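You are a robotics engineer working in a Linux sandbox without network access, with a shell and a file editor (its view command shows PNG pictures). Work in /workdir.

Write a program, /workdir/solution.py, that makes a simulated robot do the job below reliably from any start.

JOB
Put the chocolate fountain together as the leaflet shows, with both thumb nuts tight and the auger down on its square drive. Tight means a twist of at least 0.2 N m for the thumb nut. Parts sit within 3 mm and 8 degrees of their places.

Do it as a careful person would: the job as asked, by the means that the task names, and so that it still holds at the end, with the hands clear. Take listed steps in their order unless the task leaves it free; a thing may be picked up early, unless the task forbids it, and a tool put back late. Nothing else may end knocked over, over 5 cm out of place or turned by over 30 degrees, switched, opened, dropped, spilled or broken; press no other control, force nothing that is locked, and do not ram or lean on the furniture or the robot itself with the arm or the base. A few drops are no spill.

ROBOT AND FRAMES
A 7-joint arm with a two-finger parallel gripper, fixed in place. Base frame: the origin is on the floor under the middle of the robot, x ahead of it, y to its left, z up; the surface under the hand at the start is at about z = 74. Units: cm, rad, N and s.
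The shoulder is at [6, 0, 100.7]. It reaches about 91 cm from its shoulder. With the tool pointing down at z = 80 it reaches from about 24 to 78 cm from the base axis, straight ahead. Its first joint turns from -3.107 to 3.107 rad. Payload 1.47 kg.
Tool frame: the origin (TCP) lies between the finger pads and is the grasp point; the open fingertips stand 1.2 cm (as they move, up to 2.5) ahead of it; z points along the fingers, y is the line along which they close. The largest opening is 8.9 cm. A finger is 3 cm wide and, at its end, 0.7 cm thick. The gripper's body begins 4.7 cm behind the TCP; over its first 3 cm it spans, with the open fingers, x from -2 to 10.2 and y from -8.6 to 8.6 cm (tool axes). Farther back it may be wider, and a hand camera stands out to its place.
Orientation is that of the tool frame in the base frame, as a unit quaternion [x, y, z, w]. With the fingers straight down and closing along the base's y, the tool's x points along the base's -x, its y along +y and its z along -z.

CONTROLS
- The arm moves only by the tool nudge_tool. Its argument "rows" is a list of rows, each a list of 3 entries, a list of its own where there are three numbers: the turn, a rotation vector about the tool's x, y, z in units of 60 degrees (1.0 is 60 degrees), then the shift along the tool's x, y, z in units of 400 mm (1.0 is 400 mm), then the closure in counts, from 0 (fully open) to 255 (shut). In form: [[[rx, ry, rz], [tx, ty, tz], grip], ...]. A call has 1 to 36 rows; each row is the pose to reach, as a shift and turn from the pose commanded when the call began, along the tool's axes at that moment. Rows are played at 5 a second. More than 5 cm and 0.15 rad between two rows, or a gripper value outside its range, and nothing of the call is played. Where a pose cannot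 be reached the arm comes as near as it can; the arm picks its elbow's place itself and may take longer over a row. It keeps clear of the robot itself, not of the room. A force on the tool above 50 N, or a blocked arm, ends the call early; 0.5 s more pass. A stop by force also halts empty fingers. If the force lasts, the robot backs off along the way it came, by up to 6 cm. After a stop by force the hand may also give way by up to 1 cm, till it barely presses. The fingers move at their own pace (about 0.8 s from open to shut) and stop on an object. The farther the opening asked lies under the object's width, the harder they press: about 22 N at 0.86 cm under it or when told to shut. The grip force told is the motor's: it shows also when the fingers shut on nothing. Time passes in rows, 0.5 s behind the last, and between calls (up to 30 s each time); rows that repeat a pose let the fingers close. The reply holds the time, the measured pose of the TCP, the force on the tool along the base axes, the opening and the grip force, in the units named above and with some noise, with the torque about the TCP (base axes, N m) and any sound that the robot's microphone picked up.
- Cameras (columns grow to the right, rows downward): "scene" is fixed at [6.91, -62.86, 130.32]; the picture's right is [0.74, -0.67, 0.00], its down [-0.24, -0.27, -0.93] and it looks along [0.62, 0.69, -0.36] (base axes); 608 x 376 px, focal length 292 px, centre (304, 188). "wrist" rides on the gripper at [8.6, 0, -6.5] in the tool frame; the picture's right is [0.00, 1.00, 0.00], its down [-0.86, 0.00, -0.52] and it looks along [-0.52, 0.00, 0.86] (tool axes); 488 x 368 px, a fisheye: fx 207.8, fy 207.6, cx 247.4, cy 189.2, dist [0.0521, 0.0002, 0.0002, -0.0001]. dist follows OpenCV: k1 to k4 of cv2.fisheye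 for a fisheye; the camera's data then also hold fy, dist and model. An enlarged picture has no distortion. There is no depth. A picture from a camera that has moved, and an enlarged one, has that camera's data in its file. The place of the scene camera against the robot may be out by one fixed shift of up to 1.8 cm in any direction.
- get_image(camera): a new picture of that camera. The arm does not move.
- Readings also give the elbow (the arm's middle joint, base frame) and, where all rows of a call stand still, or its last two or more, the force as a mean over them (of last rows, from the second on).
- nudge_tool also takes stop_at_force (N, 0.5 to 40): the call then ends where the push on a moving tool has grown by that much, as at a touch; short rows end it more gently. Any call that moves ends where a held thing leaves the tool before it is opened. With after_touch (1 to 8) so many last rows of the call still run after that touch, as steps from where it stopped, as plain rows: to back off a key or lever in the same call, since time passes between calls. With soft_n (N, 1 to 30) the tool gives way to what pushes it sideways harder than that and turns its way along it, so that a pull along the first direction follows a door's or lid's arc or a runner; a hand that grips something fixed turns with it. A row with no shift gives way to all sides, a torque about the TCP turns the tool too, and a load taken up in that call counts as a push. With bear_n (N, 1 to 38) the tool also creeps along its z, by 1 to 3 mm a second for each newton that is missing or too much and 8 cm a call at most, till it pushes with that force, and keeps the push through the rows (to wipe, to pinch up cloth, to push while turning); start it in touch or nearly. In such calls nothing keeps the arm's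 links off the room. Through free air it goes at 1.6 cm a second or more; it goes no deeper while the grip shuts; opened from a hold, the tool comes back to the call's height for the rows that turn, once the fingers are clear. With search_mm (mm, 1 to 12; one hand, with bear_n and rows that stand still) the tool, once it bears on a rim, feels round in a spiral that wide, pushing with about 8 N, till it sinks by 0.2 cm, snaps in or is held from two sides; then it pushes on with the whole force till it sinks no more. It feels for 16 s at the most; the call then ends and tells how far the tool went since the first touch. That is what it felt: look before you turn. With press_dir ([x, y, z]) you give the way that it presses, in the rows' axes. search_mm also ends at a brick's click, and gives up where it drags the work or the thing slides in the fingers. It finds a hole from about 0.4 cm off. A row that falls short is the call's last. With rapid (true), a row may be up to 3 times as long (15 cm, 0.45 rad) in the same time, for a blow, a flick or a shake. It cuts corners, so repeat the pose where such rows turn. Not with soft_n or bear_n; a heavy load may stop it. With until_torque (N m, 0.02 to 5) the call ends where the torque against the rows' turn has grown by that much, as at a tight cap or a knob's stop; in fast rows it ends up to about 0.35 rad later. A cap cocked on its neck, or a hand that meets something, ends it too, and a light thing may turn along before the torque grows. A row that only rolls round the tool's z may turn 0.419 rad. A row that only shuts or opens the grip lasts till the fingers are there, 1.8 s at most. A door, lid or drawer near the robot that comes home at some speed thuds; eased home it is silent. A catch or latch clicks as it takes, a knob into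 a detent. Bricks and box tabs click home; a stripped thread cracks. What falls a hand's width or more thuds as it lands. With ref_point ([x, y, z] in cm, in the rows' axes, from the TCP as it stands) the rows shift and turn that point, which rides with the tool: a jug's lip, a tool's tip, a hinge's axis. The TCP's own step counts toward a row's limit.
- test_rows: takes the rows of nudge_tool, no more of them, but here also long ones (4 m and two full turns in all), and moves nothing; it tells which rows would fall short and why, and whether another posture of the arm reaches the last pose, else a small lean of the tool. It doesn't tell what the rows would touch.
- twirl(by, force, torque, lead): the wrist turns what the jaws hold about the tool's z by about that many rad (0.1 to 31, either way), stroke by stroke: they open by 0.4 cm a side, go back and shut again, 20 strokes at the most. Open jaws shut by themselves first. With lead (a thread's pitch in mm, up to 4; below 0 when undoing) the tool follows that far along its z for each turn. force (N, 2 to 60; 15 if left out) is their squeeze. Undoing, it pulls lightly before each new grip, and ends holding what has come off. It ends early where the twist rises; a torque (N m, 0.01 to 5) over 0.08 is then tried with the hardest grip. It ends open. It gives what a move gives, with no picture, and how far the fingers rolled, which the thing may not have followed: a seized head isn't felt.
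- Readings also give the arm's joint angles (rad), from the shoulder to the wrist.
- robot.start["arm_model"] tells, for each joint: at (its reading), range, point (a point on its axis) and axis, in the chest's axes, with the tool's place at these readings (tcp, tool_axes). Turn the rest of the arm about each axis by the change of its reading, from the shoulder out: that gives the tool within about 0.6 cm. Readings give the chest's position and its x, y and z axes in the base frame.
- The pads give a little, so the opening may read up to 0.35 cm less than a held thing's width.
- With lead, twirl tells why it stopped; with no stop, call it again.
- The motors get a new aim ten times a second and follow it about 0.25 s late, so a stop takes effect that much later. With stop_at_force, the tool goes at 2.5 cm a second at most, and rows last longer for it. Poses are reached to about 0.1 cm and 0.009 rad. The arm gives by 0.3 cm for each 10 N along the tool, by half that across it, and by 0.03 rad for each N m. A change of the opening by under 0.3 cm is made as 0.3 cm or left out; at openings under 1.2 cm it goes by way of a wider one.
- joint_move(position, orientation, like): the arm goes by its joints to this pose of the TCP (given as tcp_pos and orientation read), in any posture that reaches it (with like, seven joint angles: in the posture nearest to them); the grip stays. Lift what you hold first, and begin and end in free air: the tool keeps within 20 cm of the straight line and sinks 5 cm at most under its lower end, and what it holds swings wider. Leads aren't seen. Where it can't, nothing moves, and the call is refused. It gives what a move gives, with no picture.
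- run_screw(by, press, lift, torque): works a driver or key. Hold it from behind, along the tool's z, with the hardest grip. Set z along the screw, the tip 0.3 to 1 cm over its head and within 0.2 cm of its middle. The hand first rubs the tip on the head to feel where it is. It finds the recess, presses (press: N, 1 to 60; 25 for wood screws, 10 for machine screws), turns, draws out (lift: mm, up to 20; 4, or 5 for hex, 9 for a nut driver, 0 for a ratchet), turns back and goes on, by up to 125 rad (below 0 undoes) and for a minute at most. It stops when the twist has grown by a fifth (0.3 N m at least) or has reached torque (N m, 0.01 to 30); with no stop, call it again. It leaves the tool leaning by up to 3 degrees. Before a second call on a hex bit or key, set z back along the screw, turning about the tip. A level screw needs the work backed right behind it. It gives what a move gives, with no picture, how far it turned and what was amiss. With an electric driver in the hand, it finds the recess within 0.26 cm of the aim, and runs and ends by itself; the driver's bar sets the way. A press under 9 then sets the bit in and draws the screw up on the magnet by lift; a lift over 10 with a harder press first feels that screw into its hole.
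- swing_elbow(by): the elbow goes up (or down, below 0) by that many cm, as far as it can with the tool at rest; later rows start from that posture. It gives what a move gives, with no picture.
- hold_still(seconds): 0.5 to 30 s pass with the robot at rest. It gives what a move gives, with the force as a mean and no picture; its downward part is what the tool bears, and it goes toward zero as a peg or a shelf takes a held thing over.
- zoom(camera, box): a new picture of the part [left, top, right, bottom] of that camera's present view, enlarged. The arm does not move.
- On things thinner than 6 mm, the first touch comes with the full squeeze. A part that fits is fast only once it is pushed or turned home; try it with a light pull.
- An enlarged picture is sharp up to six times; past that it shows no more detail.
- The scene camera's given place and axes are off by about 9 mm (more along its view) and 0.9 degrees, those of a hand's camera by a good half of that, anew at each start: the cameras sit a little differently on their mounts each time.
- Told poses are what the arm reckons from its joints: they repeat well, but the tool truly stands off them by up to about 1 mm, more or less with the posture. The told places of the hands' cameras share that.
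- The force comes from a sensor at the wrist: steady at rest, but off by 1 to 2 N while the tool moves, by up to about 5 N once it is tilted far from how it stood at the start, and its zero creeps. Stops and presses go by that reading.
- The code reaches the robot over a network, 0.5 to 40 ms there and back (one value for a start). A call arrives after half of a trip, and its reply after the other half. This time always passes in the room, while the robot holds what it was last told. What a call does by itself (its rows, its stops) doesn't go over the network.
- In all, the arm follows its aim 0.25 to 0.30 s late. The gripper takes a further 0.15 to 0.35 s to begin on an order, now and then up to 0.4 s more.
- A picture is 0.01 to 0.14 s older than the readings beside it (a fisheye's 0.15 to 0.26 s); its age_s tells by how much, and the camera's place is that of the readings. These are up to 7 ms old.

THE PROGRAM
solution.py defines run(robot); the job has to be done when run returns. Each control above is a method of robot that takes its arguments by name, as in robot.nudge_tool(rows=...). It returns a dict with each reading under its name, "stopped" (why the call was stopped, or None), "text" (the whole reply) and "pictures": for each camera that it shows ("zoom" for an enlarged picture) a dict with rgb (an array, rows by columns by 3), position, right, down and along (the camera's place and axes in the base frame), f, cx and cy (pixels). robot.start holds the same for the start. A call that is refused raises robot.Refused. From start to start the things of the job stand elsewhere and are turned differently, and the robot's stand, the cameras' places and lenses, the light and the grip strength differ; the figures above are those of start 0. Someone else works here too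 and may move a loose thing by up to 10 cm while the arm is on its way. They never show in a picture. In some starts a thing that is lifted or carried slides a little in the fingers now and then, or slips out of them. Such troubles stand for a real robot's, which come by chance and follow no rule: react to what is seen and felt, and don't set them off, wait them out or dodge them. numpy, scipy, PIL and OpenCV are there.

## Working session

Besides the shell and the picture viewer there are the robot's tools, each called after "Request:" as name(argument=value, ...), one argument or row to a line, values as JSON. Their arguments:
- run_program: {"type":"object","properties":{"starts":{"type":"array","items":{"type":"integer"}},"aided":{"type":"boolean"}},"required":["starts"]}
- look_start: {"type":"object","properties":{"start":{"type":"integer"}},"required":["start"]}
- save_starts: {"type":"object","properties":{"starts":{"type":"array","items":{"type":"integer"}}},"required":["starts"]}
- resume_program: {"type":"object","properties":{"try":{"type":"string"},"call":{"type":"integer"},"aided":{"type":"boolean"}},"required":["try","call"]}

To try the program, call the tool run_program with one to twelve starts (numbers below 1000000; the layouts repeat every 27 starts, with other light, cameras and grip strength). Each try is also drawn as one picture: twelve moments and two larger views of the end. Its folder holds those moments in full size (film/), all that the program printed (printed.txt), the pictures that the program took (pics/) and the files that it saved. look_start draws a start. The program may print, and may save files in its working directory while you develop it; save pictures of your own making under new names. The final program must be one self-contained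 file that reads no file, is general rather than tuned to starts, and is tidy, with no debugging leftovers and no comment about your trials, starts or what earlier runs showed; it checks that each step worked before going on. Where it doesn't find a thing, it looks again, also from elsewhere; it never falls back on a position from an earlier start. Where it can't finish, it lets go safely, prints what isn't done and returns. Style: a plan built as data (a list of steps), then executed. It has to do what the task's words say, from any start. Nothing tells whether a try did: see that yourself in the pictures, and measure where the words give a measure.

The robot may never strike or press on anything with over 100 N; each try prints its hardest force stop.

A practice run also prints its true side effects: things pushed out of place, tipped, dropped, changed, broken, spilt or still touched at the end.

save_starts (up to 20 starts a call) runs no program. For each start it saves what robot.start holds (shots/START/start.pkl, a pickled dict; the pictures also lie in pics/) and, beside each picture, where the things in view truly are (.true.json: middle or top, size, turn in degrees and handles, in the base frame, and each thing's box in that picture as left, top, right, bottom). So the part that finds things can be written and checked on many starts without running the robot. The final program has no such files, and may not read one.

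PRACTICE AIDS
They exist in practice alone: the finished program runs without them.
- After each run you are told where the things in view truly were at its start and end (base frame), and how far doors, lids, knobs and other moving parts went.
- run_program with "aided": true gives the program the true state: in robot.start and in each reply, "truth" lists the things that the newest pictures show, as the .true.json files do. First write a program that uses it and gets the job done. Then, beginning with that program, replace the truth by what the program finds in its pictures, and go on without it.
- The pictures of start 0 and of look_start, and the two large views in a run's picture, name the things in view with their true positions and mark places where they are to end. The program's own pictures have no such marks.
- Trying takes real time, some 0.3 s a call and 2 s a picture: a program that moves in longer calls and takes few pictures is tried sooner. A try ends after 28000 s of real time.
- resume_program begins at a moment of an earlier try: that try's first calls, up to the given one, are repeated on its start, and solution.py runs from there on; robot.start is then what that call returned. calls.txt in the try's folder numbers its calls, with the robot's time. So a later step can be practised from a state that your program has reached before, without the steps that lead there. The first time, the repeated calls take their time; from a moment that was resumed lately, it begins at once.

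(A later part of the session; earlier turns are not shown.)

```bash
cd /workdir; wc -l src/*; ls dev; cat dev/build.sh; cat src/a_head.py src/b_shapes.py
```

```text
   50 src/a_head.py
  308 src/b_shapes.py
  314 src/c1_vision.py
  121 src/c2_hunt.py
  204 src/d_arm.py
  254 src/e_plan.py
  197 src/f_scene.py
  306 src/g_job.py
 1754 total
aided.py
build.sh
cal0.npy
cases
cs.py
d1.py
d2.py
d3.py
data.py
dbg.py
dimf.py
drops.py
drp.py
e1.py
e2.py
e3.py
ed.py
grid.py
h.py
kd.py
kin.py
kinds0.py
lib0.py
lib1.py
m2.py
mc.py
mc2.py
meas.py
mk.py
mont.py
mounts.pkl
replay.py
shape0.py
t1.py
t10.py
t11.py
t12.py
t13.py
t14.py
t15.py
t2.py
t3.py
t4.py
t5.py
t6.py
t7.py
tp.py
u1.py
u2.py
vis0.py
#!/bin/sh
# build.sh dev [extra] | final
cd /workdir
if [ "$1" = final ]; then cat src/*.py | grep -v '#D$' > solution.py; else cat src/*.py dev/dbg.py $2 > solution.py; fi
python -c "exec(open('/workdir/solution.py').read())" && wc -l solution.py
"""Assembles the chocolate fountain, guided by the wrist camera and by touch.

Lengths are in cm and angles in rad. A stance is a hand pose [x, y, z, heading, pitch]
whose fingers close along a level line; a positive pitch tips them along the heading.
"""
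from collections import Counter
from contextlib import suppress
from dataclasses import dataclass, field, replace
from functools import cached_property, lru_cache
from itertools import islice, product
from typing import Callable, NamedTuple

import cv2
import numpy as np
from scipy.linalg import block_diag
from scipy.ndimage import map_coordinates, maximum_filter
from scipy.spatial.transform import Rotation

TABLE = 74.0
SHOULDER = np.array([6.0, 0.0, 100.7])
UP = np.array([0.0, 0.0, 1.0])
DEG = np.pi / 180
FULL_OPENING = 8.9
TRAVEL_HEIGHT = TABLE + 37
WORK_CORNER, WORK_SIZE = np.array([10, -75]), np.array([95, 150])    # the area that is searched
FAINT = 0.2          # an edge with less slope than this, in roots of pixel values, counts little
MOUNT_SPREAD = np.array([0.3, 0.3, 0.7, 0.007, 0.007, 0.007])


class Setback(Exception):
    """A step did not work out; it may be tried again."""


def rotation(vector):
    return Rotation.from_rotvec(vector).as_matrix()


def level(angle):
    """The level unit vector(s) of this bearing."""
    return np.stack([np.cos(angle), np.sin(angle), np.zeros_like(angle)], -1)


def norm(vectors):
    return np.linalg.norm(vectors, axis=-1)


def wrap(angle, period=2 * np.pi):
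    return (angle + period / 2) % period - period / 2


# ---------------------------------------------------------------- shapes of the things

def polyline(corners, step=0.2):
    """Points along the line through the corners, and its direction at each."""
    points, directions = [], []
    for a, b in zip(np.array(corners, float), np.array(corners[1:], float)):
        count = int(norm(b - a) / step) + 1
        points.append(a + np.outer((np.arange(count) + 0.5) / count, b - a))
        directions.append(np.tile((b - a) / norm(b - a), (count, 1)))
    return np.vstack(points), np.vstack(directions)


class Turned:
    """A round (or square) solid, given by its section: corners (radius, height, marks).

    The mark "o" says that a corner shows as a rim, "|" that the wall up to the next one is in sight.
    """

    def __init__(self, *section, x=0.0, square=False):
        self.corners = np.array([corner[:2] for corner in section], float)
        self.marks = ["".join(corner[2:]) for corner in section]
        self.origin, self.square = np.array([x, 0, 0]), square
        cells = np.round(self.corners * 50 + [0, 1]).astype(np.int32)
        self.filled = cv2.fillPoly(np.zeros(cells.max(0)[::-1] + 3, np.uint8), [cells], 1)
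        self.filled = cv2.erode(self.filled, np.ones((3, 3), np.uint8)) > 0

    def contains(self, points):
        x, y, z = np.moveaxis(points - self.origin, -1, 0)
        radius = np.maximum(abs(x), abs(y)) if self.square else np.sqrt(x * x + y * y)
        rows, columns = self.filled.shape
        return self.filled[(z * 50 + 1.5).clip(0, rows - 1).astype(int),
                           (radius * 50 + 0.5).clip(0, columns - 1).astype(int)]

    def around(self, corner, angles):
        return self.origin + corner[0] * (2 ** 0.5 if self.square else 1) * level(angles) + corner[1] * UP

    def lines(self, eye):
        """The rims, and the walls' outlines as seen from the eye."""
        x, y, z = eye - self.origin
        diagonals = np.arange(45, 406, 90) * DEG
        for corner, following, marks in zip(self.corners, np.roll(self.corners, -1, 0), self.marks):
            if "o" in marks and self.square:
                yield polyline(self.around(corner, diagonals), corner[0] / 5)
            elif "o" in marks:
                angles = np.linspace(0, 2 * np.pi, 4 * int(4 + 3 * corner[0]), endpoint=False)
                yield self.around(corner, angles), level(angles + np.pi / 2)
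            if "|" in marks:
                wall = following - corner
                cosine = (corner[0] + wall[0] / wall[1] * (z - corner[1])) / (np.hypot(x, y) + 1e-6)
                sides = np.arctan2(y, x) + np.arccos(cosine) * np.array([1, -1]) if abs(cosine) < 1 else []
                for angle in diagonals[:4] if self.square else sides:
                    yield polyline([self.around(corner, angle), self.around(following, angle)],
                                   0.1 + norm(wall) / 50)


class Flight:
    """The auger's screw: its upper rim winds down from the height `top` at the bearing `end`."""

    def __init__(self, radius, lead, bottom, top, end):
        self.radius, self.bottom, self.top, self.end = radius, bottom, top, end
        self.rise = lead / (2 * np.pi)

    def contains(self, points):
        x, y, z = np.moveaxis(points, -1, 0)
        under = (self.top + (np.arctan2(y, x) - self.end) * self.rise - z) % (2 * np.pi * self.rise)
        return (x * x + y * y < self.radius ** 2) & (abs(under - 0.2) < 0.15) & (z > self.bottom) & (z < self.top)

    def lines(self, eye):
        heights = np.linspace(self.top, self.bottom, 200)
        angles = self.end + (heights - self.top) / self.rise
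        rim = self.radius * level(angles) + np.outer(heights, UP)
        yield rim, level(angles + np.pi / 2) + UP * self.rise / self.radius
        yield polyline([rim[0], rim[0] * [0.4, 0.4, 1]], 0.05)


class Sheet:
    """A card that stands on its lower edge and leans back along x."""

    def __init__(self, width, back, height):
        self.half, self.back, self.height = width / 2, back, height

    def contains(self, points):
        x, y, z = np.moveaxis(points, -1, 0)
        return (abs(y) < self.half - 0.1) & (x < self.back) & (z > 0) & (z < x * self.height / self.back - 0.1)

    def lines(self, eye):
        top = np.array([self.back, 0, self.height])
        side = np.array([0, self.half, 0])
        yield polyline([top - side, -side, side, top + side, top - side], 1.5)


class Grip(NamedTuple):
    width: float
    depth: float    # from the pads' foremost corner to the part's far end


class Side(NamedTuple):
    """How a part is laid on its side, and how it is taken when it has fallen over."""
    tilt: float         # degrees
    lift: float         # of the middle of its foot
    by_top: Grip
    by_foot: Grip = None
    spans: tuple = ()   # grips round its middle: the width, and the degrees from its bearing to the heading


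@dataclass(eq=False)
class Kind:
    """A sort of thing, in its own frame: z up its axis from the middle of its foot."""
    name: str
    solids: list
    bulk: list                  # tubes (x, y, inner radius, outer radius, bottom, top) that enclose it
    edges: list = field(default_factory=list)
    period: int = 0             # degrees after which it looks the same again; 0 if it is round
    grip: Grip = None
    side: Side = None
    pitches: tuple = (45, 30, 15, 0)    # of the hand that fits it, in degrees, the best first
    bearings: int = 36          # from how many sides it can be taken
    keys: int = 0               # in how many turns it fits; 0 for any

    @cached_property
    def height(self):
        return max(tube[5] for tube in self.bulk)

    @cached_property
    def radius(self):
        return max(np.hypot(*tube[:2]) + tube[3] for tube in self.bulk)

    @cached_property
    def size(self):
        """The radius of a ball round its middle that encloses it."""
        return np.hypot(self.radius, self.height / 2)


def tube(radius, top, bottom=0.0, inner=0.0, x=0.0, y=0.0):
    return x, y, inner, radius, bottom, top


def tier(name, radius, hub):
    skirt = [(2.355 + share * (radius - 2.355), z) for share, z in ((0.82, 0.6), (0.52, 1.15))]
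    solid = Turned((1.96, 0.1), (radius, 0, "o"), *skirt, (2.355, hub, "o|"), (2.355, 2.8, "o"),
                   (2.08, 2.8, "o"), (1.96, 2.68))
    grip = Grip(4.65, 1.78)
    return Kind(name, [solid], [tube(radius, 1.1, inner=1.96), tube(2.36, 2.8, inner=1.96)],
                grip=grip, side=Side(65, radius * np.sin(65 * DEG), grip, grip), pitches=(45, 30))


BASE = Kind(
    "base",
    [Turned((0, 0), (7.8, 0), (7.8, 7), (11.31, 9.9, "o"), (10.82, 9.9, "o"), (8.53, 7.49, "o"), (8.3, 7.4),
            (0, 7.4)),
     Turned((0, 7.4), (0.36, 7.4, "|"), (0.36, 8.6, "o"), (0, 8.6), square=True),
     *[Turned((0, 7.4), (0.3, 7.4, "|"), (0.3, 9), (0.2, 9.1, "o"), (0, 9.1), x=x) for x in (6, -6)]],
    [tube(8.5, 7.4), tube(9.1, 8, 7, 8.5), tube(9.8, 8.7, 7.5, 9.1), tube(11.3, 9.9, 8.2, 9.8)], period=360)
BRACKET = Kind(
    "bracket",
    [Turned((1.55, 1.2), (2.46, 1.2, "o|"), (2.46, 3.6, "o"), (2.06, 3.6, "o"), (1.95, 3.48), (1.95, 1.6),
            (1.55, 1.6)),
     *[Turned((0.43, 0), (1.05, 0), (1.05, 0.5, "o"), (0.43, 0.5, "o"), x=x) for x in (6, -6)]],
    [tube(2.47, 3.6), *[tube(1.05, 0.5, x=x) for x in (-6, -4.5, -3, 3, 4.5, 6)]],
    edges=[polyline([(2.9 * x, y, 0.5), (5.1 * x, y, 0.5)]) for x in (1, -1) for y in (0.78, -0.78)],
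    period=180, grip=Grip(4.7, 1.4), side=Side(90, 2.4, Grip(4.9, 1.7), Grip(4.7, 0.35)),
    pitches=(0, 15, -15, 30, -30), bearings=10, keys=2)
NUT = Kind(
    "thumb nut",
    [Turned((0.37, 0, "o"), (0.7, 0, "o"), (0.7, 0.6), (1.26, 0.6, "o|"), (1.26, 2, "o"), (0.37, 2, "o"))],
    [tube(1.3, 2)], grip=Grip(2.5, 0.9), pitches=(0, 12, 24),
    side=Side(90, 1.25, Grip(2.5, 0.3), Grip(2.5, 0.25), spans=((2.5, 0), (2, 90))))
AUGER = Kind(
    "auger",
    [Turned((0, 0), (0.91, 0, "o|"), (0.91, 1.93, "o"), (0, 1.93), square=True),
     Turned((0, 2), (0.45, 2), (0.45, 17.45), (0.65, 17.45, "o|"), (0.65, 19.65), (0.63, 19.76, "o"), (0, 19.8)),
     Flight(radius=1.354, lead=2.152, bottom=2.5, top=17.23, end=0.015)],
    [tube(1.35, 17.2), tube(0.65, 19.8, 17.2)], period=360, grip=Grip(1.3, 17.65),
    side=Side(90, 1.35, Grip(1.3, 17.65), spans=((2.7, 0),)), pitches=(25, 35, 12, 45, 0), keys=4)
COLUMN = Kind(
    "column",
    [Turned((1.55, 0), (1.905, 0.11, "o|"), (1.905, 3.09), (2.36, 3.09, "o"), (2.36, 3.6, "o"), (1.905, 3.6, "o|"),
            (1.905, 16.87, "o"), (1.785, 17, "o"), (1.55, 17, "o"))],
    [tube(2.36, 3.6, 3), tube(1.9, 17)], grip=Grip(3.8, 13), pitches=(30, 40, 15, 0),
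    side=Side(92, 2.4, Grip(3.8, 11), spans=((3.8, 0),)))
SPACER = Kind(
    "spacer",
    [Turned((1.96, 0.1, "o"), (2.08, 0), (2.355, 0, "o|"), (2.355, 1.8, "o"), (2.08, 1.8, "o"), (1.96, 1.68))],
    [tube(2.36, 1.8)], grip=Grip(4.65, 0.35), side=Side(90, 2.27, Grip(4.65, 0.35), spans=((4.65, 0), (1.8, 90))))
CROWN = Kind(
    "crown",
    [Turned((1.96, 0.1), (2.08, 0, "o"), (2.355, 0, "o|"), (2.355, 1.6, "o|"), (2.9, 3, "o"), (2.6, 3, "o"),
            (2.0, 1.6, "o"), (1.56, 1.57, "o"), (1.56, 1.2), (1.96, 1.2))],
    [tube(2.9, 3)], grip=Grip(5.7, 1.7),
    side=Side(80, 2.25, Grip(5.7, 1.2), Grip(4.65, 1.5), spans=((5.7, 0), (3, 90))))
LARGE_TIER = tier("large tier", 7.23, 1.6)
MEDIUM_TIER = tier("medium tier", 5.83, 1.6)
SMALL_TIER = tier("small tier", 4.42, 1.5)
HOLDER = Kind(
    "auger holder", [Turned((1.5, 0), (2.96, 0, "o|"), (2.96, 2.96, "o"), (1.5, 3), square=True)],
    [tube(3.1, 3), *[tube(1.3, 3, x=x, y=y) for x in (2, -2) for y in (2, -2)]], period=90)
TROPHY = Kind(
    "trophy", [Turned((0, 0), (2.16, 0, "o"), (0.5, 1), (0.5, 3), (1.98, 4.5, "|"), (2.36, 8.8, "o"), (0, 8))],
    [tube(2.2, 1), tube(2.45, 8.8, 3.5)])
LEAFLET = Kind(
    "leaflet", [Sheet(42.1, 14.4, 26.5)],
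    [tube(3, 5.3 * (row + 1), x=2.5 + 2.9 * row, y=y) for row in range(5) for y in np.linspace(-19.5, 19.5, 11)],
    period=360)


@dataclass(eq=False)
class Thing:
    kind: Kind
    foot: np.ndarray
    axes: np.ndarray

    @property
    def tilt(self):
        return np.arccos(np.clip(self.axes[2, 2], -1, 1))

    @property
    def upright(self):
        return self.tilt < 8 * DEG

    @property
    def aslant(self):
        return 8 * DEG <= self.tilt <= 172 * DEG

    @property
    def yaw(self):
        return np.arctan2(-self.axes[0, 1], self.axes[1, 1])

    @property
    def bearing(self):
        """Which way its top leans, or else its yaw."""
        return np.arctan2(self.axes[1, 2], self.axes[0, 2]) if self.aslant else self.yaw

    @property
    def middle(self):
        return self.at(self.kind.height / 2)

    def at(self, height, x=0.0):
        return self.foot + self.axes @ [x, 0, height]

    def within(self, origin, axes):
        """The thing as it stands in that frame."""
        return Thing(self.kind, (self.foot - origin) @ axes, axes.T @ self.axes)

    def carried(self, origin, axes):
        """The thing, given in a frame, when that frame stands there."""
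        return Thing(self.kind, origin + axes @ self.foot, axes @ self.axes)

    def inverted(self):
        """The thing turned end for end about its middle."""
        return Thing(self.kind, self.at(self.kind.height), self.axes * [1, -1, -1])

    def displace(self, twist):
        """Shifts the foot by twist[:3] and turns the thing about it by twist[3:]."""
        self.foot, self.axes = self.foot + twist[:3], rotation(twist[3:]) @ self.axes

    def tubes(self):
        """Upright tubes that enclose the thing where it is."""
        tubes = np.array(self.kind.bulk, float)
        if self.upright:
            tubes[:, :2] = tubes[:, :2] @ self.axes[:2, :2].T + self.foot[:2]
            tubes[:, 4:] += self.foot[2]
            return tubes
        balls = [(self.at(z, x), radius) for x, _, _, radius, bottom, top in tubes
                 for z in np.linspace(bottom, top, int(top - bottom) + 2)]
        return np.array([tube(radius, z + radius, z - radius, x=x, y=y) for (x, y, z), radius in balls])

    def hides(self, points, eye):
        """Which of the points lie behind this thing for the eye."""
        rays = eye - points
        near = norm(np.cross(self.middle - eye, rays)) < norm(rays) * self.kind.size
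        if near.any():
            shares = np.geomspace(0.06 / norm(rays).mean(), 0.9, 90)[:, None]
            probes = ((points[near] - self.foot) @ self.axes)[:, None] + (rays[near] @ self.axes)[:, None] * shares
            near[near] = np.any([solid.contains(probes).any(1) for solid in self.kind.solids], 0)
        return near

    def lines(self, eye):
        """Points on the thing's edges, hidden or not, and the edges' directions."""
        own_eye = (eye - self.foot) @ self.axes
        lines = [line for solid in self.kind.solids for line in solid.lines(own_eye)] + self.kind.edges
        points, directions = (np.vstack(part) @ self.axes.T for part in zip(*lines))
        return points + self.foot, directions

    def outline(self, eye, others=()):
        """Those of the lines that show from the eye."""
        points, directions = self.lines(eye)
        shown = ~np.any([thing.hides(points, eye) for thing in {self, *others}], 0)
        return points[shown], directions[shown]


@dataclass(eq=False)
class Fountain(Thing):
    """The base with the parts fitted so far, which are given in its own frame."""
    fitted: list

    def members(self):
        return [Thing(BASE, self.foot, self.axes), *(part.carried(self.foot, self.axes) for part in self.fitted)]

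    def tubes(self):
        return np.vstack([member.tubes() for member in self.members()])

    def hides(self, points, eye):
        return np.any([member.hides(points, eye) for member in self.members()], 0)

    def lines(self, eye):
        return [np.vstack(part) for part in zip(*(member.lines(eye) for member in self.members()))]
```

```bash
cd /workdir; cat src/e_plan.py src/f_scene.py
```

```text
# ---------------------------------------------------------------- choosing grasps and ways

HOVER = 7.0                  # the hand looks at a part from this far above its grasp
FINGER_ROOMS = (1.6, 0.8)    # the jaws open so much wider than the part, the second where space is short
STROKE = 1.5                 # the hand turns so far at a time when it screws
ARM_FOOT = tube(8, SHOULDER[2] + 5, x=SHOULDER[0], y=SHOULDER[1])


class Grasp(NamedTuple):
    """Stances that take a part alike from several sides."""
    stances: list
    width: float


class Transfer(NamedTuple):
    way: np.ndarray      # stances from free air down to the grasp
    width: float
    opening: float
    crossing: list       # stances from just above the grasp to above the place
    place: np.ndarray


def stance_at(point, in_tool, heading, pitch):
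    """The stance that brings a point of the tool frame to the given point."""
    stance = np.append(point, [heading, pitch])
    return shifted(stance, -tool_axes(stance) @ in_tool)


def slant(hold):
    """The pitch at which the hand holds upright a part that is given in the tool frame."""
    return np.arctan2(-hold.axes[0, 2], -hold.axes[2, 2])


def grasp_stance(part, grip, heading, pitch):
    """The stance that takes the part across its axis, by the end that is nearer to the hand."""
    x, _, z = part.axes[:, 2] @ tool_axes(np.array([0, 0, 0, heading, pitch]))
    point, angle = part.at(grip.depth if z < 0 else part.kind.height - grip.depth), np.arctan(x / z)
    beside = 1.5 - 1.34 * abs(angle)    # of the pads' foremost corner from the axis
    if np.sin(part.tilt) > 0.9:
        beside = max(beside, 3 * np.cos(angle) + 0.35 - min(part.kind.side.lift, point[2] - TABLE))
    in_tool = [np.copysign(1, angle) * (1.5 - beside * np.cos(angle)), 0,
               fingertip(grip.width) + beside * abs(np.sin(angle))]
    return stance_at(point, in_tool, heading, pitch)


def grasps(part, to_stand):
    """The ways to take the part, the best first, by which it can be set down upright, or else on its side."""
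    kind, side = part.kind, part.kind.side
    if not to_stand:
        grip, slants = side.by_foot, (118, 135, -135) if side.by_foot else ()
    elif part.tilt > 45 * DEG:
        grip, slants = side.by_top, (-75, 70, -62, -45, 45, 30, -30)
    else:
        grip, slants = kind.grip, dict.fromkeys([*kind.pitches, *range(45, -46, -15)])
    turns = [[0], [180]] if part.aslant else [np.arange(0, 360, 360 / kind.bearings)]
    if kind is BRACKET and part.tilt > 172 * DEG:
        turns = [[45, 135, 225, 315]]
    for angle, group in product(slants, turns):
        headings = part.bearing + np.multiply(group, DEG)
        pitch = wrap(angle * DEG - part.tilt * np.cos(group[0] * DEG) if part.aslant else
                     angle * DEG - np.pi * (not part.upright))
        if abs(pitch) < 66 * DEG:
            yield Grasp([grasp_stance(part, grip, heading, pitch) for heading in headings], grip.width)
    alongs = (0, 3.5, -3.5, 6.5, -6.5) if kind is AUGER else (0, 3, -3) if kind is COLUMN else (0,)
    for pitch, (width, turn), along, about in product((0, 25, -25, 45, -45), side.spans, alongs, (0, 180)):
        if not to_stand and abs(np.cos(part.tilt)) < (0.3 if turn else 0.75):
            heading, point = part.bearing + (turn + about) * DEG, part.at(kind.height / 2 + along)
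            yield Grasp([stance_at(point, (fingertip(width) - 0.6) * UP, heading, pitch * DEG)], width)


def hand_balls(opening):
    """Balls [x, y, z, radius] in the tool frame that fill the fingers, hand, camera and wrist."""
    half, tip = opening / 2, fingertip(opening)
    side = [(x, half + 0.4 + 0.05 * k, tip - 0.4 - 0.9 * k, 0.42 + 0.05 * k)
            for x in (-1.1, 0, 1.1) for k in range(5)]
    side += [(0, half + 1.6, tip - 5.6, 1.5), (0, half + 2.6, tip - 7.5, 1.7), (0, 2.8, -6.9, 2.3),
             (0, 2.5, -10, 3), (0, 1.5, -13.5, 3.7), (-4, 1, -11.4, 2.6)]
    middle = [(0, 0, -6.9, 2.3), (9.3, 0, -8.5, 2.4), (7, 0, -11, 2), (5, 0, -13.5, 2),
              (0, 0, -18, 4.5), (0, 0, -23, 5), (0, 0, -27, 5)]
    return np.vstack([side, np.multiply(side, [1, -1, 1, 1]), middle])


def gaps(points, tubes):
    """The distance of each point from each of the upright tubes."""
    x, y, inner, outer, bottom, top = tubes.T
    away = np.hypot(points[..., :1] - x, points[..., 1:2] - y)
    return np.hypot(np.maximum(away - outer, inner - away).clip(0),
                    np.maximum(points[..., 2:] - top, bottom - points[..., 2:]).clip(0))


def shadows(tubes):
    """The tubes, drawn out down to the floor."""
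    return tubes * [1, 1, 1, 1, 0, 1]


def way_down(stance, height, back=0):
    """The stances from this height to a grasp: over it, high, hovering, about to enter, and at it.

    The hand comes down `back` behind the grasp and enters from there.
    """
    behind = shifted(stance, -np.copysign(back, stance[4]) * level(stance[3]))
    high = shifted(behind, 2 * HOVER * UP)
    return np.array([at_height(behind, height), at_height(high, high[2]) if stretch(stance) > 50 else high,
                     shifted(behind, HOVER * UP), shifted(behind, (2.5 + 0.15 * back) * UP), stance])


def way_out(stance, height, upright):
    """The stances by which the hand leaves a part that it has set down."""
    back = -(3 if upright else 10) * np.sin(stance[4]) * level(stance[3])
    return [shifted(stance, back + HOVER * UP), shifted(stance, back + (height - stance[2]) * UP)]


class Planner:
    """Finds ways for one part among the other things."""

    def __init__(self, kinematics, others, spots):
        self.kinematics, self.spots = kinematics, spots
        self.obstacles = np.vstack([thing.tubes() for thing in others])
        self.clear = 4 + max(thing.tubes()[:, 5].max() for thing in others if thing.kind is not LEAFLET)

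    def room(self, points):
        """How far each point is, seen from above, from the nearest thing."""
        return gaps(points * [1, 1, 0], shadows(self.obstacles)).min(-1)

    def costs(self, paths, opening):
        """What speaks against each path: nearness to things and to the ends of the arm's travel."""
        balls, obstacles = hand_balls(opening), np.vstack([self.obstacles, ARM_FOOT])
        joints, reached = self.kinematics.solve(np.vstack(paths))
        tcp, tool, points, axes = self.kinematics.forward(joints)
        hand = tcp[:, None] + balls[:, :3] @ tool.swapaxes(1, 2)
        forearm = points[:, 5, None] - axes[:, 4, None] * np.arange(0, 35, 5)[:, None]
        spare = np.minimum(joints - self.kinematics.low, self.kinematics.high - joints).min(1)
        reached &= (hand[..., 2] - balls[:, 3]).min(1) > TABLE - 0.2
        costs = np.full(len(paths), np.inf)
        for i, rows in enumerate(np.split(np.arange(len(joints)), np.cumsum([len(path) for path in paths])[:-1])):
            far, swing = max(map(stretch, paths[i])), min(abs(wrap(to_polar(stance)[3])) for stance in paths[i])
            if far > 64 or swing < 0.25 or not reached[rows].all():
                continue
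            room = np.minimum((gaps(hand[rows], obstacles) - balls[:, 3:]).min((0, 1)),
                              (gaps(forearm[rows], obstacles).min((0, 1)) - 7.5) / 2)
            if room.min() > 0.1:
                costs[i] = (np.sum(4 / (room + 0.5) ** 2) + max(0, far - 62)
                            + 4 * max(0, 0.5 - spare[rows].min()) + 5 * max(0, 0.7 - swing))
        return costs

    def picks(self, part, grasp, height, opening):
        """The cost and the way down for each stance by which the part gets out from under what hangs over it."""
        roofs, tubes = shadows(self.obstacles[self.obstacles[:, 4] > part.middle[2] + 2]), part.tubes()
        ways = []
        for stance in grasp.stances:
            trials = (way_down(stance, height, back) for back in (0, 3, 6, 9))
            ways += islice((way for way in trials
                            if (gaps(tubes[:, [0, 1, 4]] + way[3, :3] - stance[:3], roofs) > tubes[:, 3:4]).all()), 1)
        costs = self.costs([route(way, 4) for way in ways], opening) if ways else []
        return [(cost, way) for cost, way in zip(costs, ways) if np.isfinite(cost)]

    def transfer(self, part, goal, lined_up=None):
        """The best transfer of the part to the goal, or None.

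        A part that is to be fitted is brought with its foot at the height `lined_up` at least.
        """
        kind, headings = part.kind, np.arange(0, 360, 10) * DEG
        keys = kind.keys if lined_up else int(goal.aslant)
        rise = lined_up - goal.foot[2] if lined_up else 0
        for finger_room in FINGER_ROOMS:
            options = []
            for rank, grasp in enumerate(grasps(part, goal.upright)):
                hold = part.within(grasp.stances[0][:3], tool_axes(grasp.stances[0]))
                unturned = part.upright or abs(hold.axes[1, 2]) > 0.5
                pitch = grasp.stances[0][4] if unturned else slant(hold) - np.copysign(goal.tilt, slant(hold))
                if lined_up and round(pitch / DEG) not in kind.pitches:
                    continue
                places = [stance_at(goal.middle, hold.middle, heading, pitch) for heading in headings]
                height, opening = places[0][2] + max(rise, self.clear - goal.foot[2]), grasp.width + finger_room
                picks = self.picks(part, grasp, height, opening)
                paths = [route([place, *way_out(place, height, goal.upright),
                                shifted(place, (height - place[2]) * UP), place], 9) for place in places]
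                place_costs = self.costs(paths, opening) if picks else None
                for pick_cost, way in picks:
                    arrived = part.within(way[-1, :3], tool_axes(way[-1])).carried(goal.foot, tool_axes(places[0]))
                    askew = wrap(arrived.bearing + headings - goal.bearing, 2 * np.pi / (keys or 360))
                    options += [(pick_cost + cost + min(1.5 * rank, 6 + 0.1 * rank)
                                 + 0.3 * abs(to_polar(way[-1])[3] - to_polar(place)[3]),
                                 Transfer(way, grasp.width, opening, [], place))
                                for cost, place, angle in zip(place_costs, places, askew)
                                if np.isfinite(cost) and abs(angle) < 5.01 * DEG]
            for _, transfer in sorted(options, key=lambda option: option[0])[:40]:
                crossing = self.crossing(part, transfer, rise)
                if crossing:
                    note("PLAN", kind.name, "fit" if lined_up else "stand" if goal.upright else "lay", round(_, 1), finger_room, (to_polar(transfer.way[-1]) / [1, DEG, 1, DEG, DEG]).round(), (to_polar(transfer.place) / [1, DEG, 1, DEG, DEG]).round(), norm(transfer.way[3, :2] - transfer.way[4, :2]).round(), [(round(norm((b - a)[:2])), round(b[2] - transfer.way[4, 2])) for a, b in zip(crossing, crossing[1:])])  #D
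                    return transfer._replace(crossing=crossing)
        return None

    def crossing(self, part, transfer, rise):
        """Stances that carry the part low to a free spot near its place, raise it there and bring it on; or None."""
        way, over = transfer.way, shifted(transfer.place, max(rise, 5) * UP)
        hold, start = part.within(way[-1, :3], tool_axes(way[-1])), way[-2]
        balls = np.vstack([hand_balls(transfer.opening), [(*point, 1.5) for point in hold.lines(-30 * UP)[0][::7]]])

        def leg(first, last, lowest):
            path = np.vstack([first, route([first, last], 2)])
            offsets = balls[:, :3] @ tool_axes(path).swapaxes(1, 2)
            above = gaps((path[:, None, :3] + offsets) * [1, 1, 0], shadows(self.obstacles)) < balls[:, 3:] + 1
            grounds = np.where(above, self.obstacles[:, 5], TABLE).max(2)
            z = max(lowest, (grounds + balls[:, 3] + 2.5 - offsets[..., 2]).max())
            return [shifted(stance, (z - stance[2]) * UP) for stance in (first, last)]

        def exposure(stances):
            return sum(norm((b - a)[:2]) * (b[2] - way[-1, 2] + part.foot[2] - TABLE)
                       for a, b in zip(stances, stances[1:]))

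        spots = self.spots[self.room(self.spots) > part.kind.radius + 2.6]
        spots = spots[np.argsort(norm((spots - over[:3])[:, :2]) + 0.3 * norm((spots - start[:3])[:, :2]))[:10]]
        vias = [start, *(stance_at(spot, hold.middle, *over[3:]) for spot in spots)]
        options = sorted((leg(start, via, start[2]) + leg(via, over, over[2]) for via in vias), key=exposure)
        high = shifted(over, (way[0, 2] - over[2]) * UP)
        options.append([*way[-3::-1], at_height(high, high[2]), high])
        costs = self.costs([route([start, *stances], 5, 0.25) for stances in options], transfer.opening)
        return next((stances for stances, cost in zip(options, costs) if cost < costs.min() + 3), None)

    def twirl_heading(self, nut):
        """The heading from which the upright hand has the most room to screw the nut down."""
        headings = to_polar(np.append(nut.foot, [0, 0]))[1] + np.arange(140, 311, 10) * DEG
        stances = [grasp_stance(nut, NUT.grip, heading, 0) for heading in headings]
        costs = self.costs([route([*way_down(stance, TRAVEL_HEIGHT), stance - [0, 0, 0, STROKE + 0.2, 0]], 6)
                            for stance in stances], NUT.grip.width + FINGER_ROOMS[0])
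        if np.isinf(costs.min()):
            raise Setback("there is no room to turn the thumb nut")
        return headings[costs.argmin()]

    def stopovers(self, part):
        """Poses, with room round them and within easy reach, in which the part may be set down for a while."""
        for lying, yaws in ((False, [0]), (True, [] if part.upright else range(0, 360, 45))):
            rated = []
            for spot, yaw in product(self.spots, yaws):
                stop = posed(part.kind, spot, yaw * DEG, lying)
                room = self.room(np.linspace(stop.foot, stop.at(part.kind.height), 9)).min() - part.kind.radius
                if room > 1:
                    rated.append((0.2 * abs(norm((spot - SHOULDER)[:2]) - 47) - min(room, 9), stop))
            yield from (stop for _, stop in sorted(rated, key=lambda rating: rating[0])[:6 + 3 * len(yaws)])

    def next_move(self, part, goal, lined_up):
        """A transfer that brings the part nearer to being fitted and where it ends, or None."""
        transfer = (part.upright or part.kind is not BRACKET) and self.transfer(part, goal, lined_up)
        if transfer:
            return transfer, goal
        for stop in self.stopovers(part):
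            transfer = self.transfer(part, stop)
            stood = posed(part.kind, np.append(stop.middle[:2], TABLE))
            if transfer and (self.transfer(stop, goal, lined_up) if stop.upright else self.transfer(stop, stood)):
                return transfer, stop
        return None


# ---------------------------------------------------------------- the things on the table

SEEN = 0.3           # the match from which a thing counts as being there
FOUND, SURE = 0.42, 0.58    # from which a lost one counts as found, and from which the search for it ends
INVENTORY = [LARGE_TIER, MEDIUM_TIER, SMALL_TIER, BRACKET, HOLDER, AUGER, COLUMN, TROPHY, CROWN,
             SPACER, SPACER, NUT, NUT]


def lookouts(*places):
    """Stances high over the table, from their radius and their bearing, swing and pitch in degrees."""
    return from_polar([(radius, bearing * DEG, TRAVEL_HEIGHT - 2, swing * DEG, pitch * DEG)
                       for radius, bearing, swing, pitch in places])


FIRST_ROUND = lookouts((42, -35, 60, 15), (60, -30, 150, -20), (63, -2, 180, -25), (63, 22, 180, -25),
                       (58, 45, 220, -15), (40, 48, 280, -10), (40, 12, 315, 20), (32, -10, 315, -15))
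SECOND_ROUND = lookouts((32, 25, 200, 0), (50, 62, 250, 15), (56, 30, 130, -20), (50, 8, 50, 20),
                        (62, -16, 230, -20), (52, -48, 120, 0))


def closeups(thing):
    """What to enlarge of a thing, as points and a margin: the whole and, of a large one, the foot."""
    whole = [thing.foot, thing.at(thing.kind.height)], thing.kind.radius + 1.5
    return [whole, ([thing.at(1.2)], 4.5)] if thing.kind.size > 4 else [whole]


def nearest(views, thing):
    return sorted(views, key=lambda view: norm(view.eye - thing.middle))[:6]


class Scene:
    """Where the things are, kept up to date with the wrist camera."""

    def __init__(self, robot, arm):
        self.robot, self.arm = robot, arm
        self.mount = np.zeros(6)
        self.fountain = Fountain(BASE, np.zeros(3), np.eye(3), [])
        self.loose = []
        self.first_views = None
        self.spots = None    # points among the things as they first stood, and so on the table

    @property
    def things(self):
        return [self.fountain, *self.loose]

    @property
    def screens(self):
        return [thing for thing in self.things if thing.kind in (BASE, LEAFLET)]

    def gaps(self, points):
        """How far each point is from the nearest of the things."""
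        return np.min([gaps(points, thing.tubes()).min(-1) for thing in self.things], 0)

    def planner(self, part):
        return Planner(self.arm.kinematics, [thing for thing in self.things if thing is not part], self.spots)

    def view(self, reply, camera):
        record(self, reply, camera)  #D
        return View(reply["pictures"][camera], self.arm.tcp, self.arm.axes, self.arm.opening).correct(self.mount)

    def look(self, *targets):
        """A whole picture, and an enlarged one of each target that is in sight."""
        whole = self.view(self.robot.get_image(camera="wrist"), "wrist")
        views = [whole]
        for points, margin in targets:
            points = np.array(points)
            pixels, half = whole.project(points), np.maximum(40, margin * whole.scale(points))[:, None]
            box = np.clip([(pixels - half).min(0), (pixels + half).max(0)], 0, whole.size).astype(int)
            if (box[1] - box[0]).min() > 40:
                with suppress(self.robot.Refused):
                    views.append(self.view(self.robot.zoom(camera="wrist", box=box.ravel().tolist()), "zoom"))
        if len(views) <= len(targets): note("NOZOOM", len(views) - 1, len(targets))  #D
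        return views

    def tour(self, stances, *targets):
        self.arm.swing_to(stances[0])
        views = []
        for stance in stances:
            self.arm.move(stance)
            views += self.look(*targets)
        return views

    def survey(self, expected=()):
        """Looks the table over and finds whatever is not where it was thought to be.

        `expected` are things, in the fountain's frame, that may have got there.
        """
        fountain = self.fountain
        self.arm.grip(FULL_OPENING)
        tag("survey")  #D
        views = self.find_fountain()
        wholes = [view for view in views if view.fisheye]
        if not self.first_views:
            self.take_stock(views, wholes)
        self.loose = [thing for thing in self.loose
                      if settle_resting(thing, nearest(wholes, thing), self.things) > SEEN or thing.kind is LEAFLET]
        missing = Counter(INVENTORY) - Counter(thing.kind for thing in self.loose + fountain.fitted)
        if missing:
            edges, changes = EdgeMap(wholes, 0.2, self.screens), Changes(self.first_views, wholes, self.screens)
        for kind in missing.elements():
            found = [thing.carried(fountain.foot, fountain.axes) for thing in expected if thing.kind is kind]
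            found += self.standing(kind, edges)
            places = changes.places[self.gaps(changes.places) > 0.3]
            if kind.side and len(places):
                found += filter(self.has_room, hunt(kind, places, changes, wholes))
            self.search(sorted(found, key=lambda thing: -match(thing, nearest(wholes, thing), self.things)))
        note("SURVEY", self.mount * [1, 1, 1, 100, 100, 100], len(self.loose), "base", error(fountain))  #D

    def take_stock(self, views, wholes):
        """Finds the things that stand upright, and from them how the camera sits on its mount."""
        self.loose = [next(EdgeMap(wholes, 0.6).candidates(LEAFLET))]
        settle_resting(self.loose[0], wholes, self.things)
        edges = EdgeMap(wholes, 0.2, self.screens)
        for kind in INVENTORY:
            best = max(self.standing(kind, edges), key=lambda thing: match(thing, nearest(wholes, thing), self.things))
            if settle_resting(best, nearest(wholes, best), self.things) > SEEN:
                self.loose.append(best)
            note("stock", kind.name, match(best, nearest(wholes, best), self.things), error(best))  #D
        marks = [self.fountain] + [thing for thing in self.loose if not thing.kind.period and thing.kind.height < 4]
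        fit({thing: on_table(thing) for thing in marks}, views, np.geomspace(0.6, 0.2, 10), [self.fountain], self.mount)
        hull = cv2.convexHull(np.float32([thing.foot[:2] for thing in self.things]))
        grid = np.argwhere(np.ones([*WORK_SIZE // 3, 1])) * 3 + [*WORK_CORNER, TABLE]
        self.spots = grid[[cv2.pointPolygonTest(hull, (x, y), True) > 1 for x, y, _ in grid]]
        self.first_views = wholes

    def find_fountain(self):
        """Takes the survey's pictures and finds the fountain in them."""
        fountain = self.fountain
        views = self.tour(FIRST_ROUND)
        fountain.foot = next(EdgeMap(views, 0.7).candidates(BASE)).foot
        fit({fountain: on_table(fountain, 2)[:3]}, views, np.geomspace(3, 0.4, 24),
            mount=None if self.first_views else self.mount)
        views += self.tour(SECOND_ROUND, ([fountain.at(8)], 8))
        enlarged = [view for view in views if not view.fisheye]
        spin(fountain, enlarged)
        self.track_fountain(enlarged)
        return views

    def track_fountain(self, views, *held):
        fountain, others = self.fountain, [*self.loose, *held]
        settle_resting(fountain, views, others)
        fountain.displace(next(scan(fountain, views, np.outer(np.arange(-12, 13) * DEG, np.eye(6)[5]), GRAIN, others)))
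        if settle_resting(fountain, views, others, span=0.2) < SEEN:
            note("fountain match", match(fountain, views, others))  #D
            raise Setback("the fountain is not where it was thought to be")

    def has_room(self, thing):
        """Whether the thing would be clear of the robot and of what has been found."""
        points = thing.lines(SHOULDER)[0][::5]
        return norm((thing.middle - SHOULDER)[:2]) > 20 and np.mean(self.gaps(points) < 0.15) < 0.35

    def standing(self, kind, edges):
        """The likeliest places where a thing of this kind stands on the table, or the auger in its holder."""
        holders = [thing for thing in self.loose if thing.kind is HOLDER and kind is AUGER]
        return [*(posed(AUGER, holder.at(0.6), holder.yaw + turn * DEG) for holder in holders
                  for turn in range(0, 360, 90)), *islice(filter(self.has_room, edges.candidates(kind)), 3)]

    def search(self, candidates):
        """Examines the first few places of the candidates and notes the thing if it is at one of them."""
        rated = []
        while candidates and len(rated) < 4 and all(score < SURE for score, _ in rated):
            place = candidates[0].middle
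            rated.append(self.examine(candidates[0]))
            candidates = [thing for thing in candidates[1:] if norm(thing.middle - place) > 3]
        score, best = max(rated, key=lambda rating: rating[0])
        note("found", best.kind.name, score, round(best.tilt / DEG), error(best))  #D
        if score > FOUND:
            self.loose.append(best)

    def examine(self, thing):
        """Looks at a place from four sides; gives the match and the pose of what suits it best."""
        radius, bearing, *_ = to_polar(np.append(thing.middle, [0, 0]))
        stances = from_polar([(max(radius, 38) + out, bearing + aside / radius, 0, np.pi, 0)
                              for out, aside in ((-18, -10), (4, -10), (4, 10), (-18, 10))])
        tag("examine", thing.kind)  #D
        views = self.tour([at_height(stance, TRAVEL_HEIGHT - 3) for stance in stances],
                          ([thing.middle], thing.kind.size + 3))
        views = [view for view in views if not view.fisheye]
        rated = [(settle_fallen(trial, views, self.things), trial)
                 for trial in [thing, *filter(self.has_room, reorient(thing, views))]]
        note("examined", thing.middle, [(round(t.tilt / DEG), round(float(s), 2)) for s, t in sorted(rated, key=lambda r: -r[0])[:5]])  #D
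        return max(rated, key=lambda rating: rating[0])

    def confirm(self, thing):
        """Looks at a thing from where the hand is and corrects its place, or forgets it if it is not there."""
        views = self.look(*closeups(thing))
        if thing.kind is AUGER:
            spin(thing, views, self.things, 90 if thing.upright else 10)
        score = settle_resting(thing, views, self.things)
        note(TAG[0], score, error(thing))  #D
        if score < SEEN:
            self.loose.remove(thing)
            raise Setback("it is not where it was thought to be")
        if norm((thing.foot - self.fountain.foot)[:2]) < 8.5:
            self.track_fountain(views)
```

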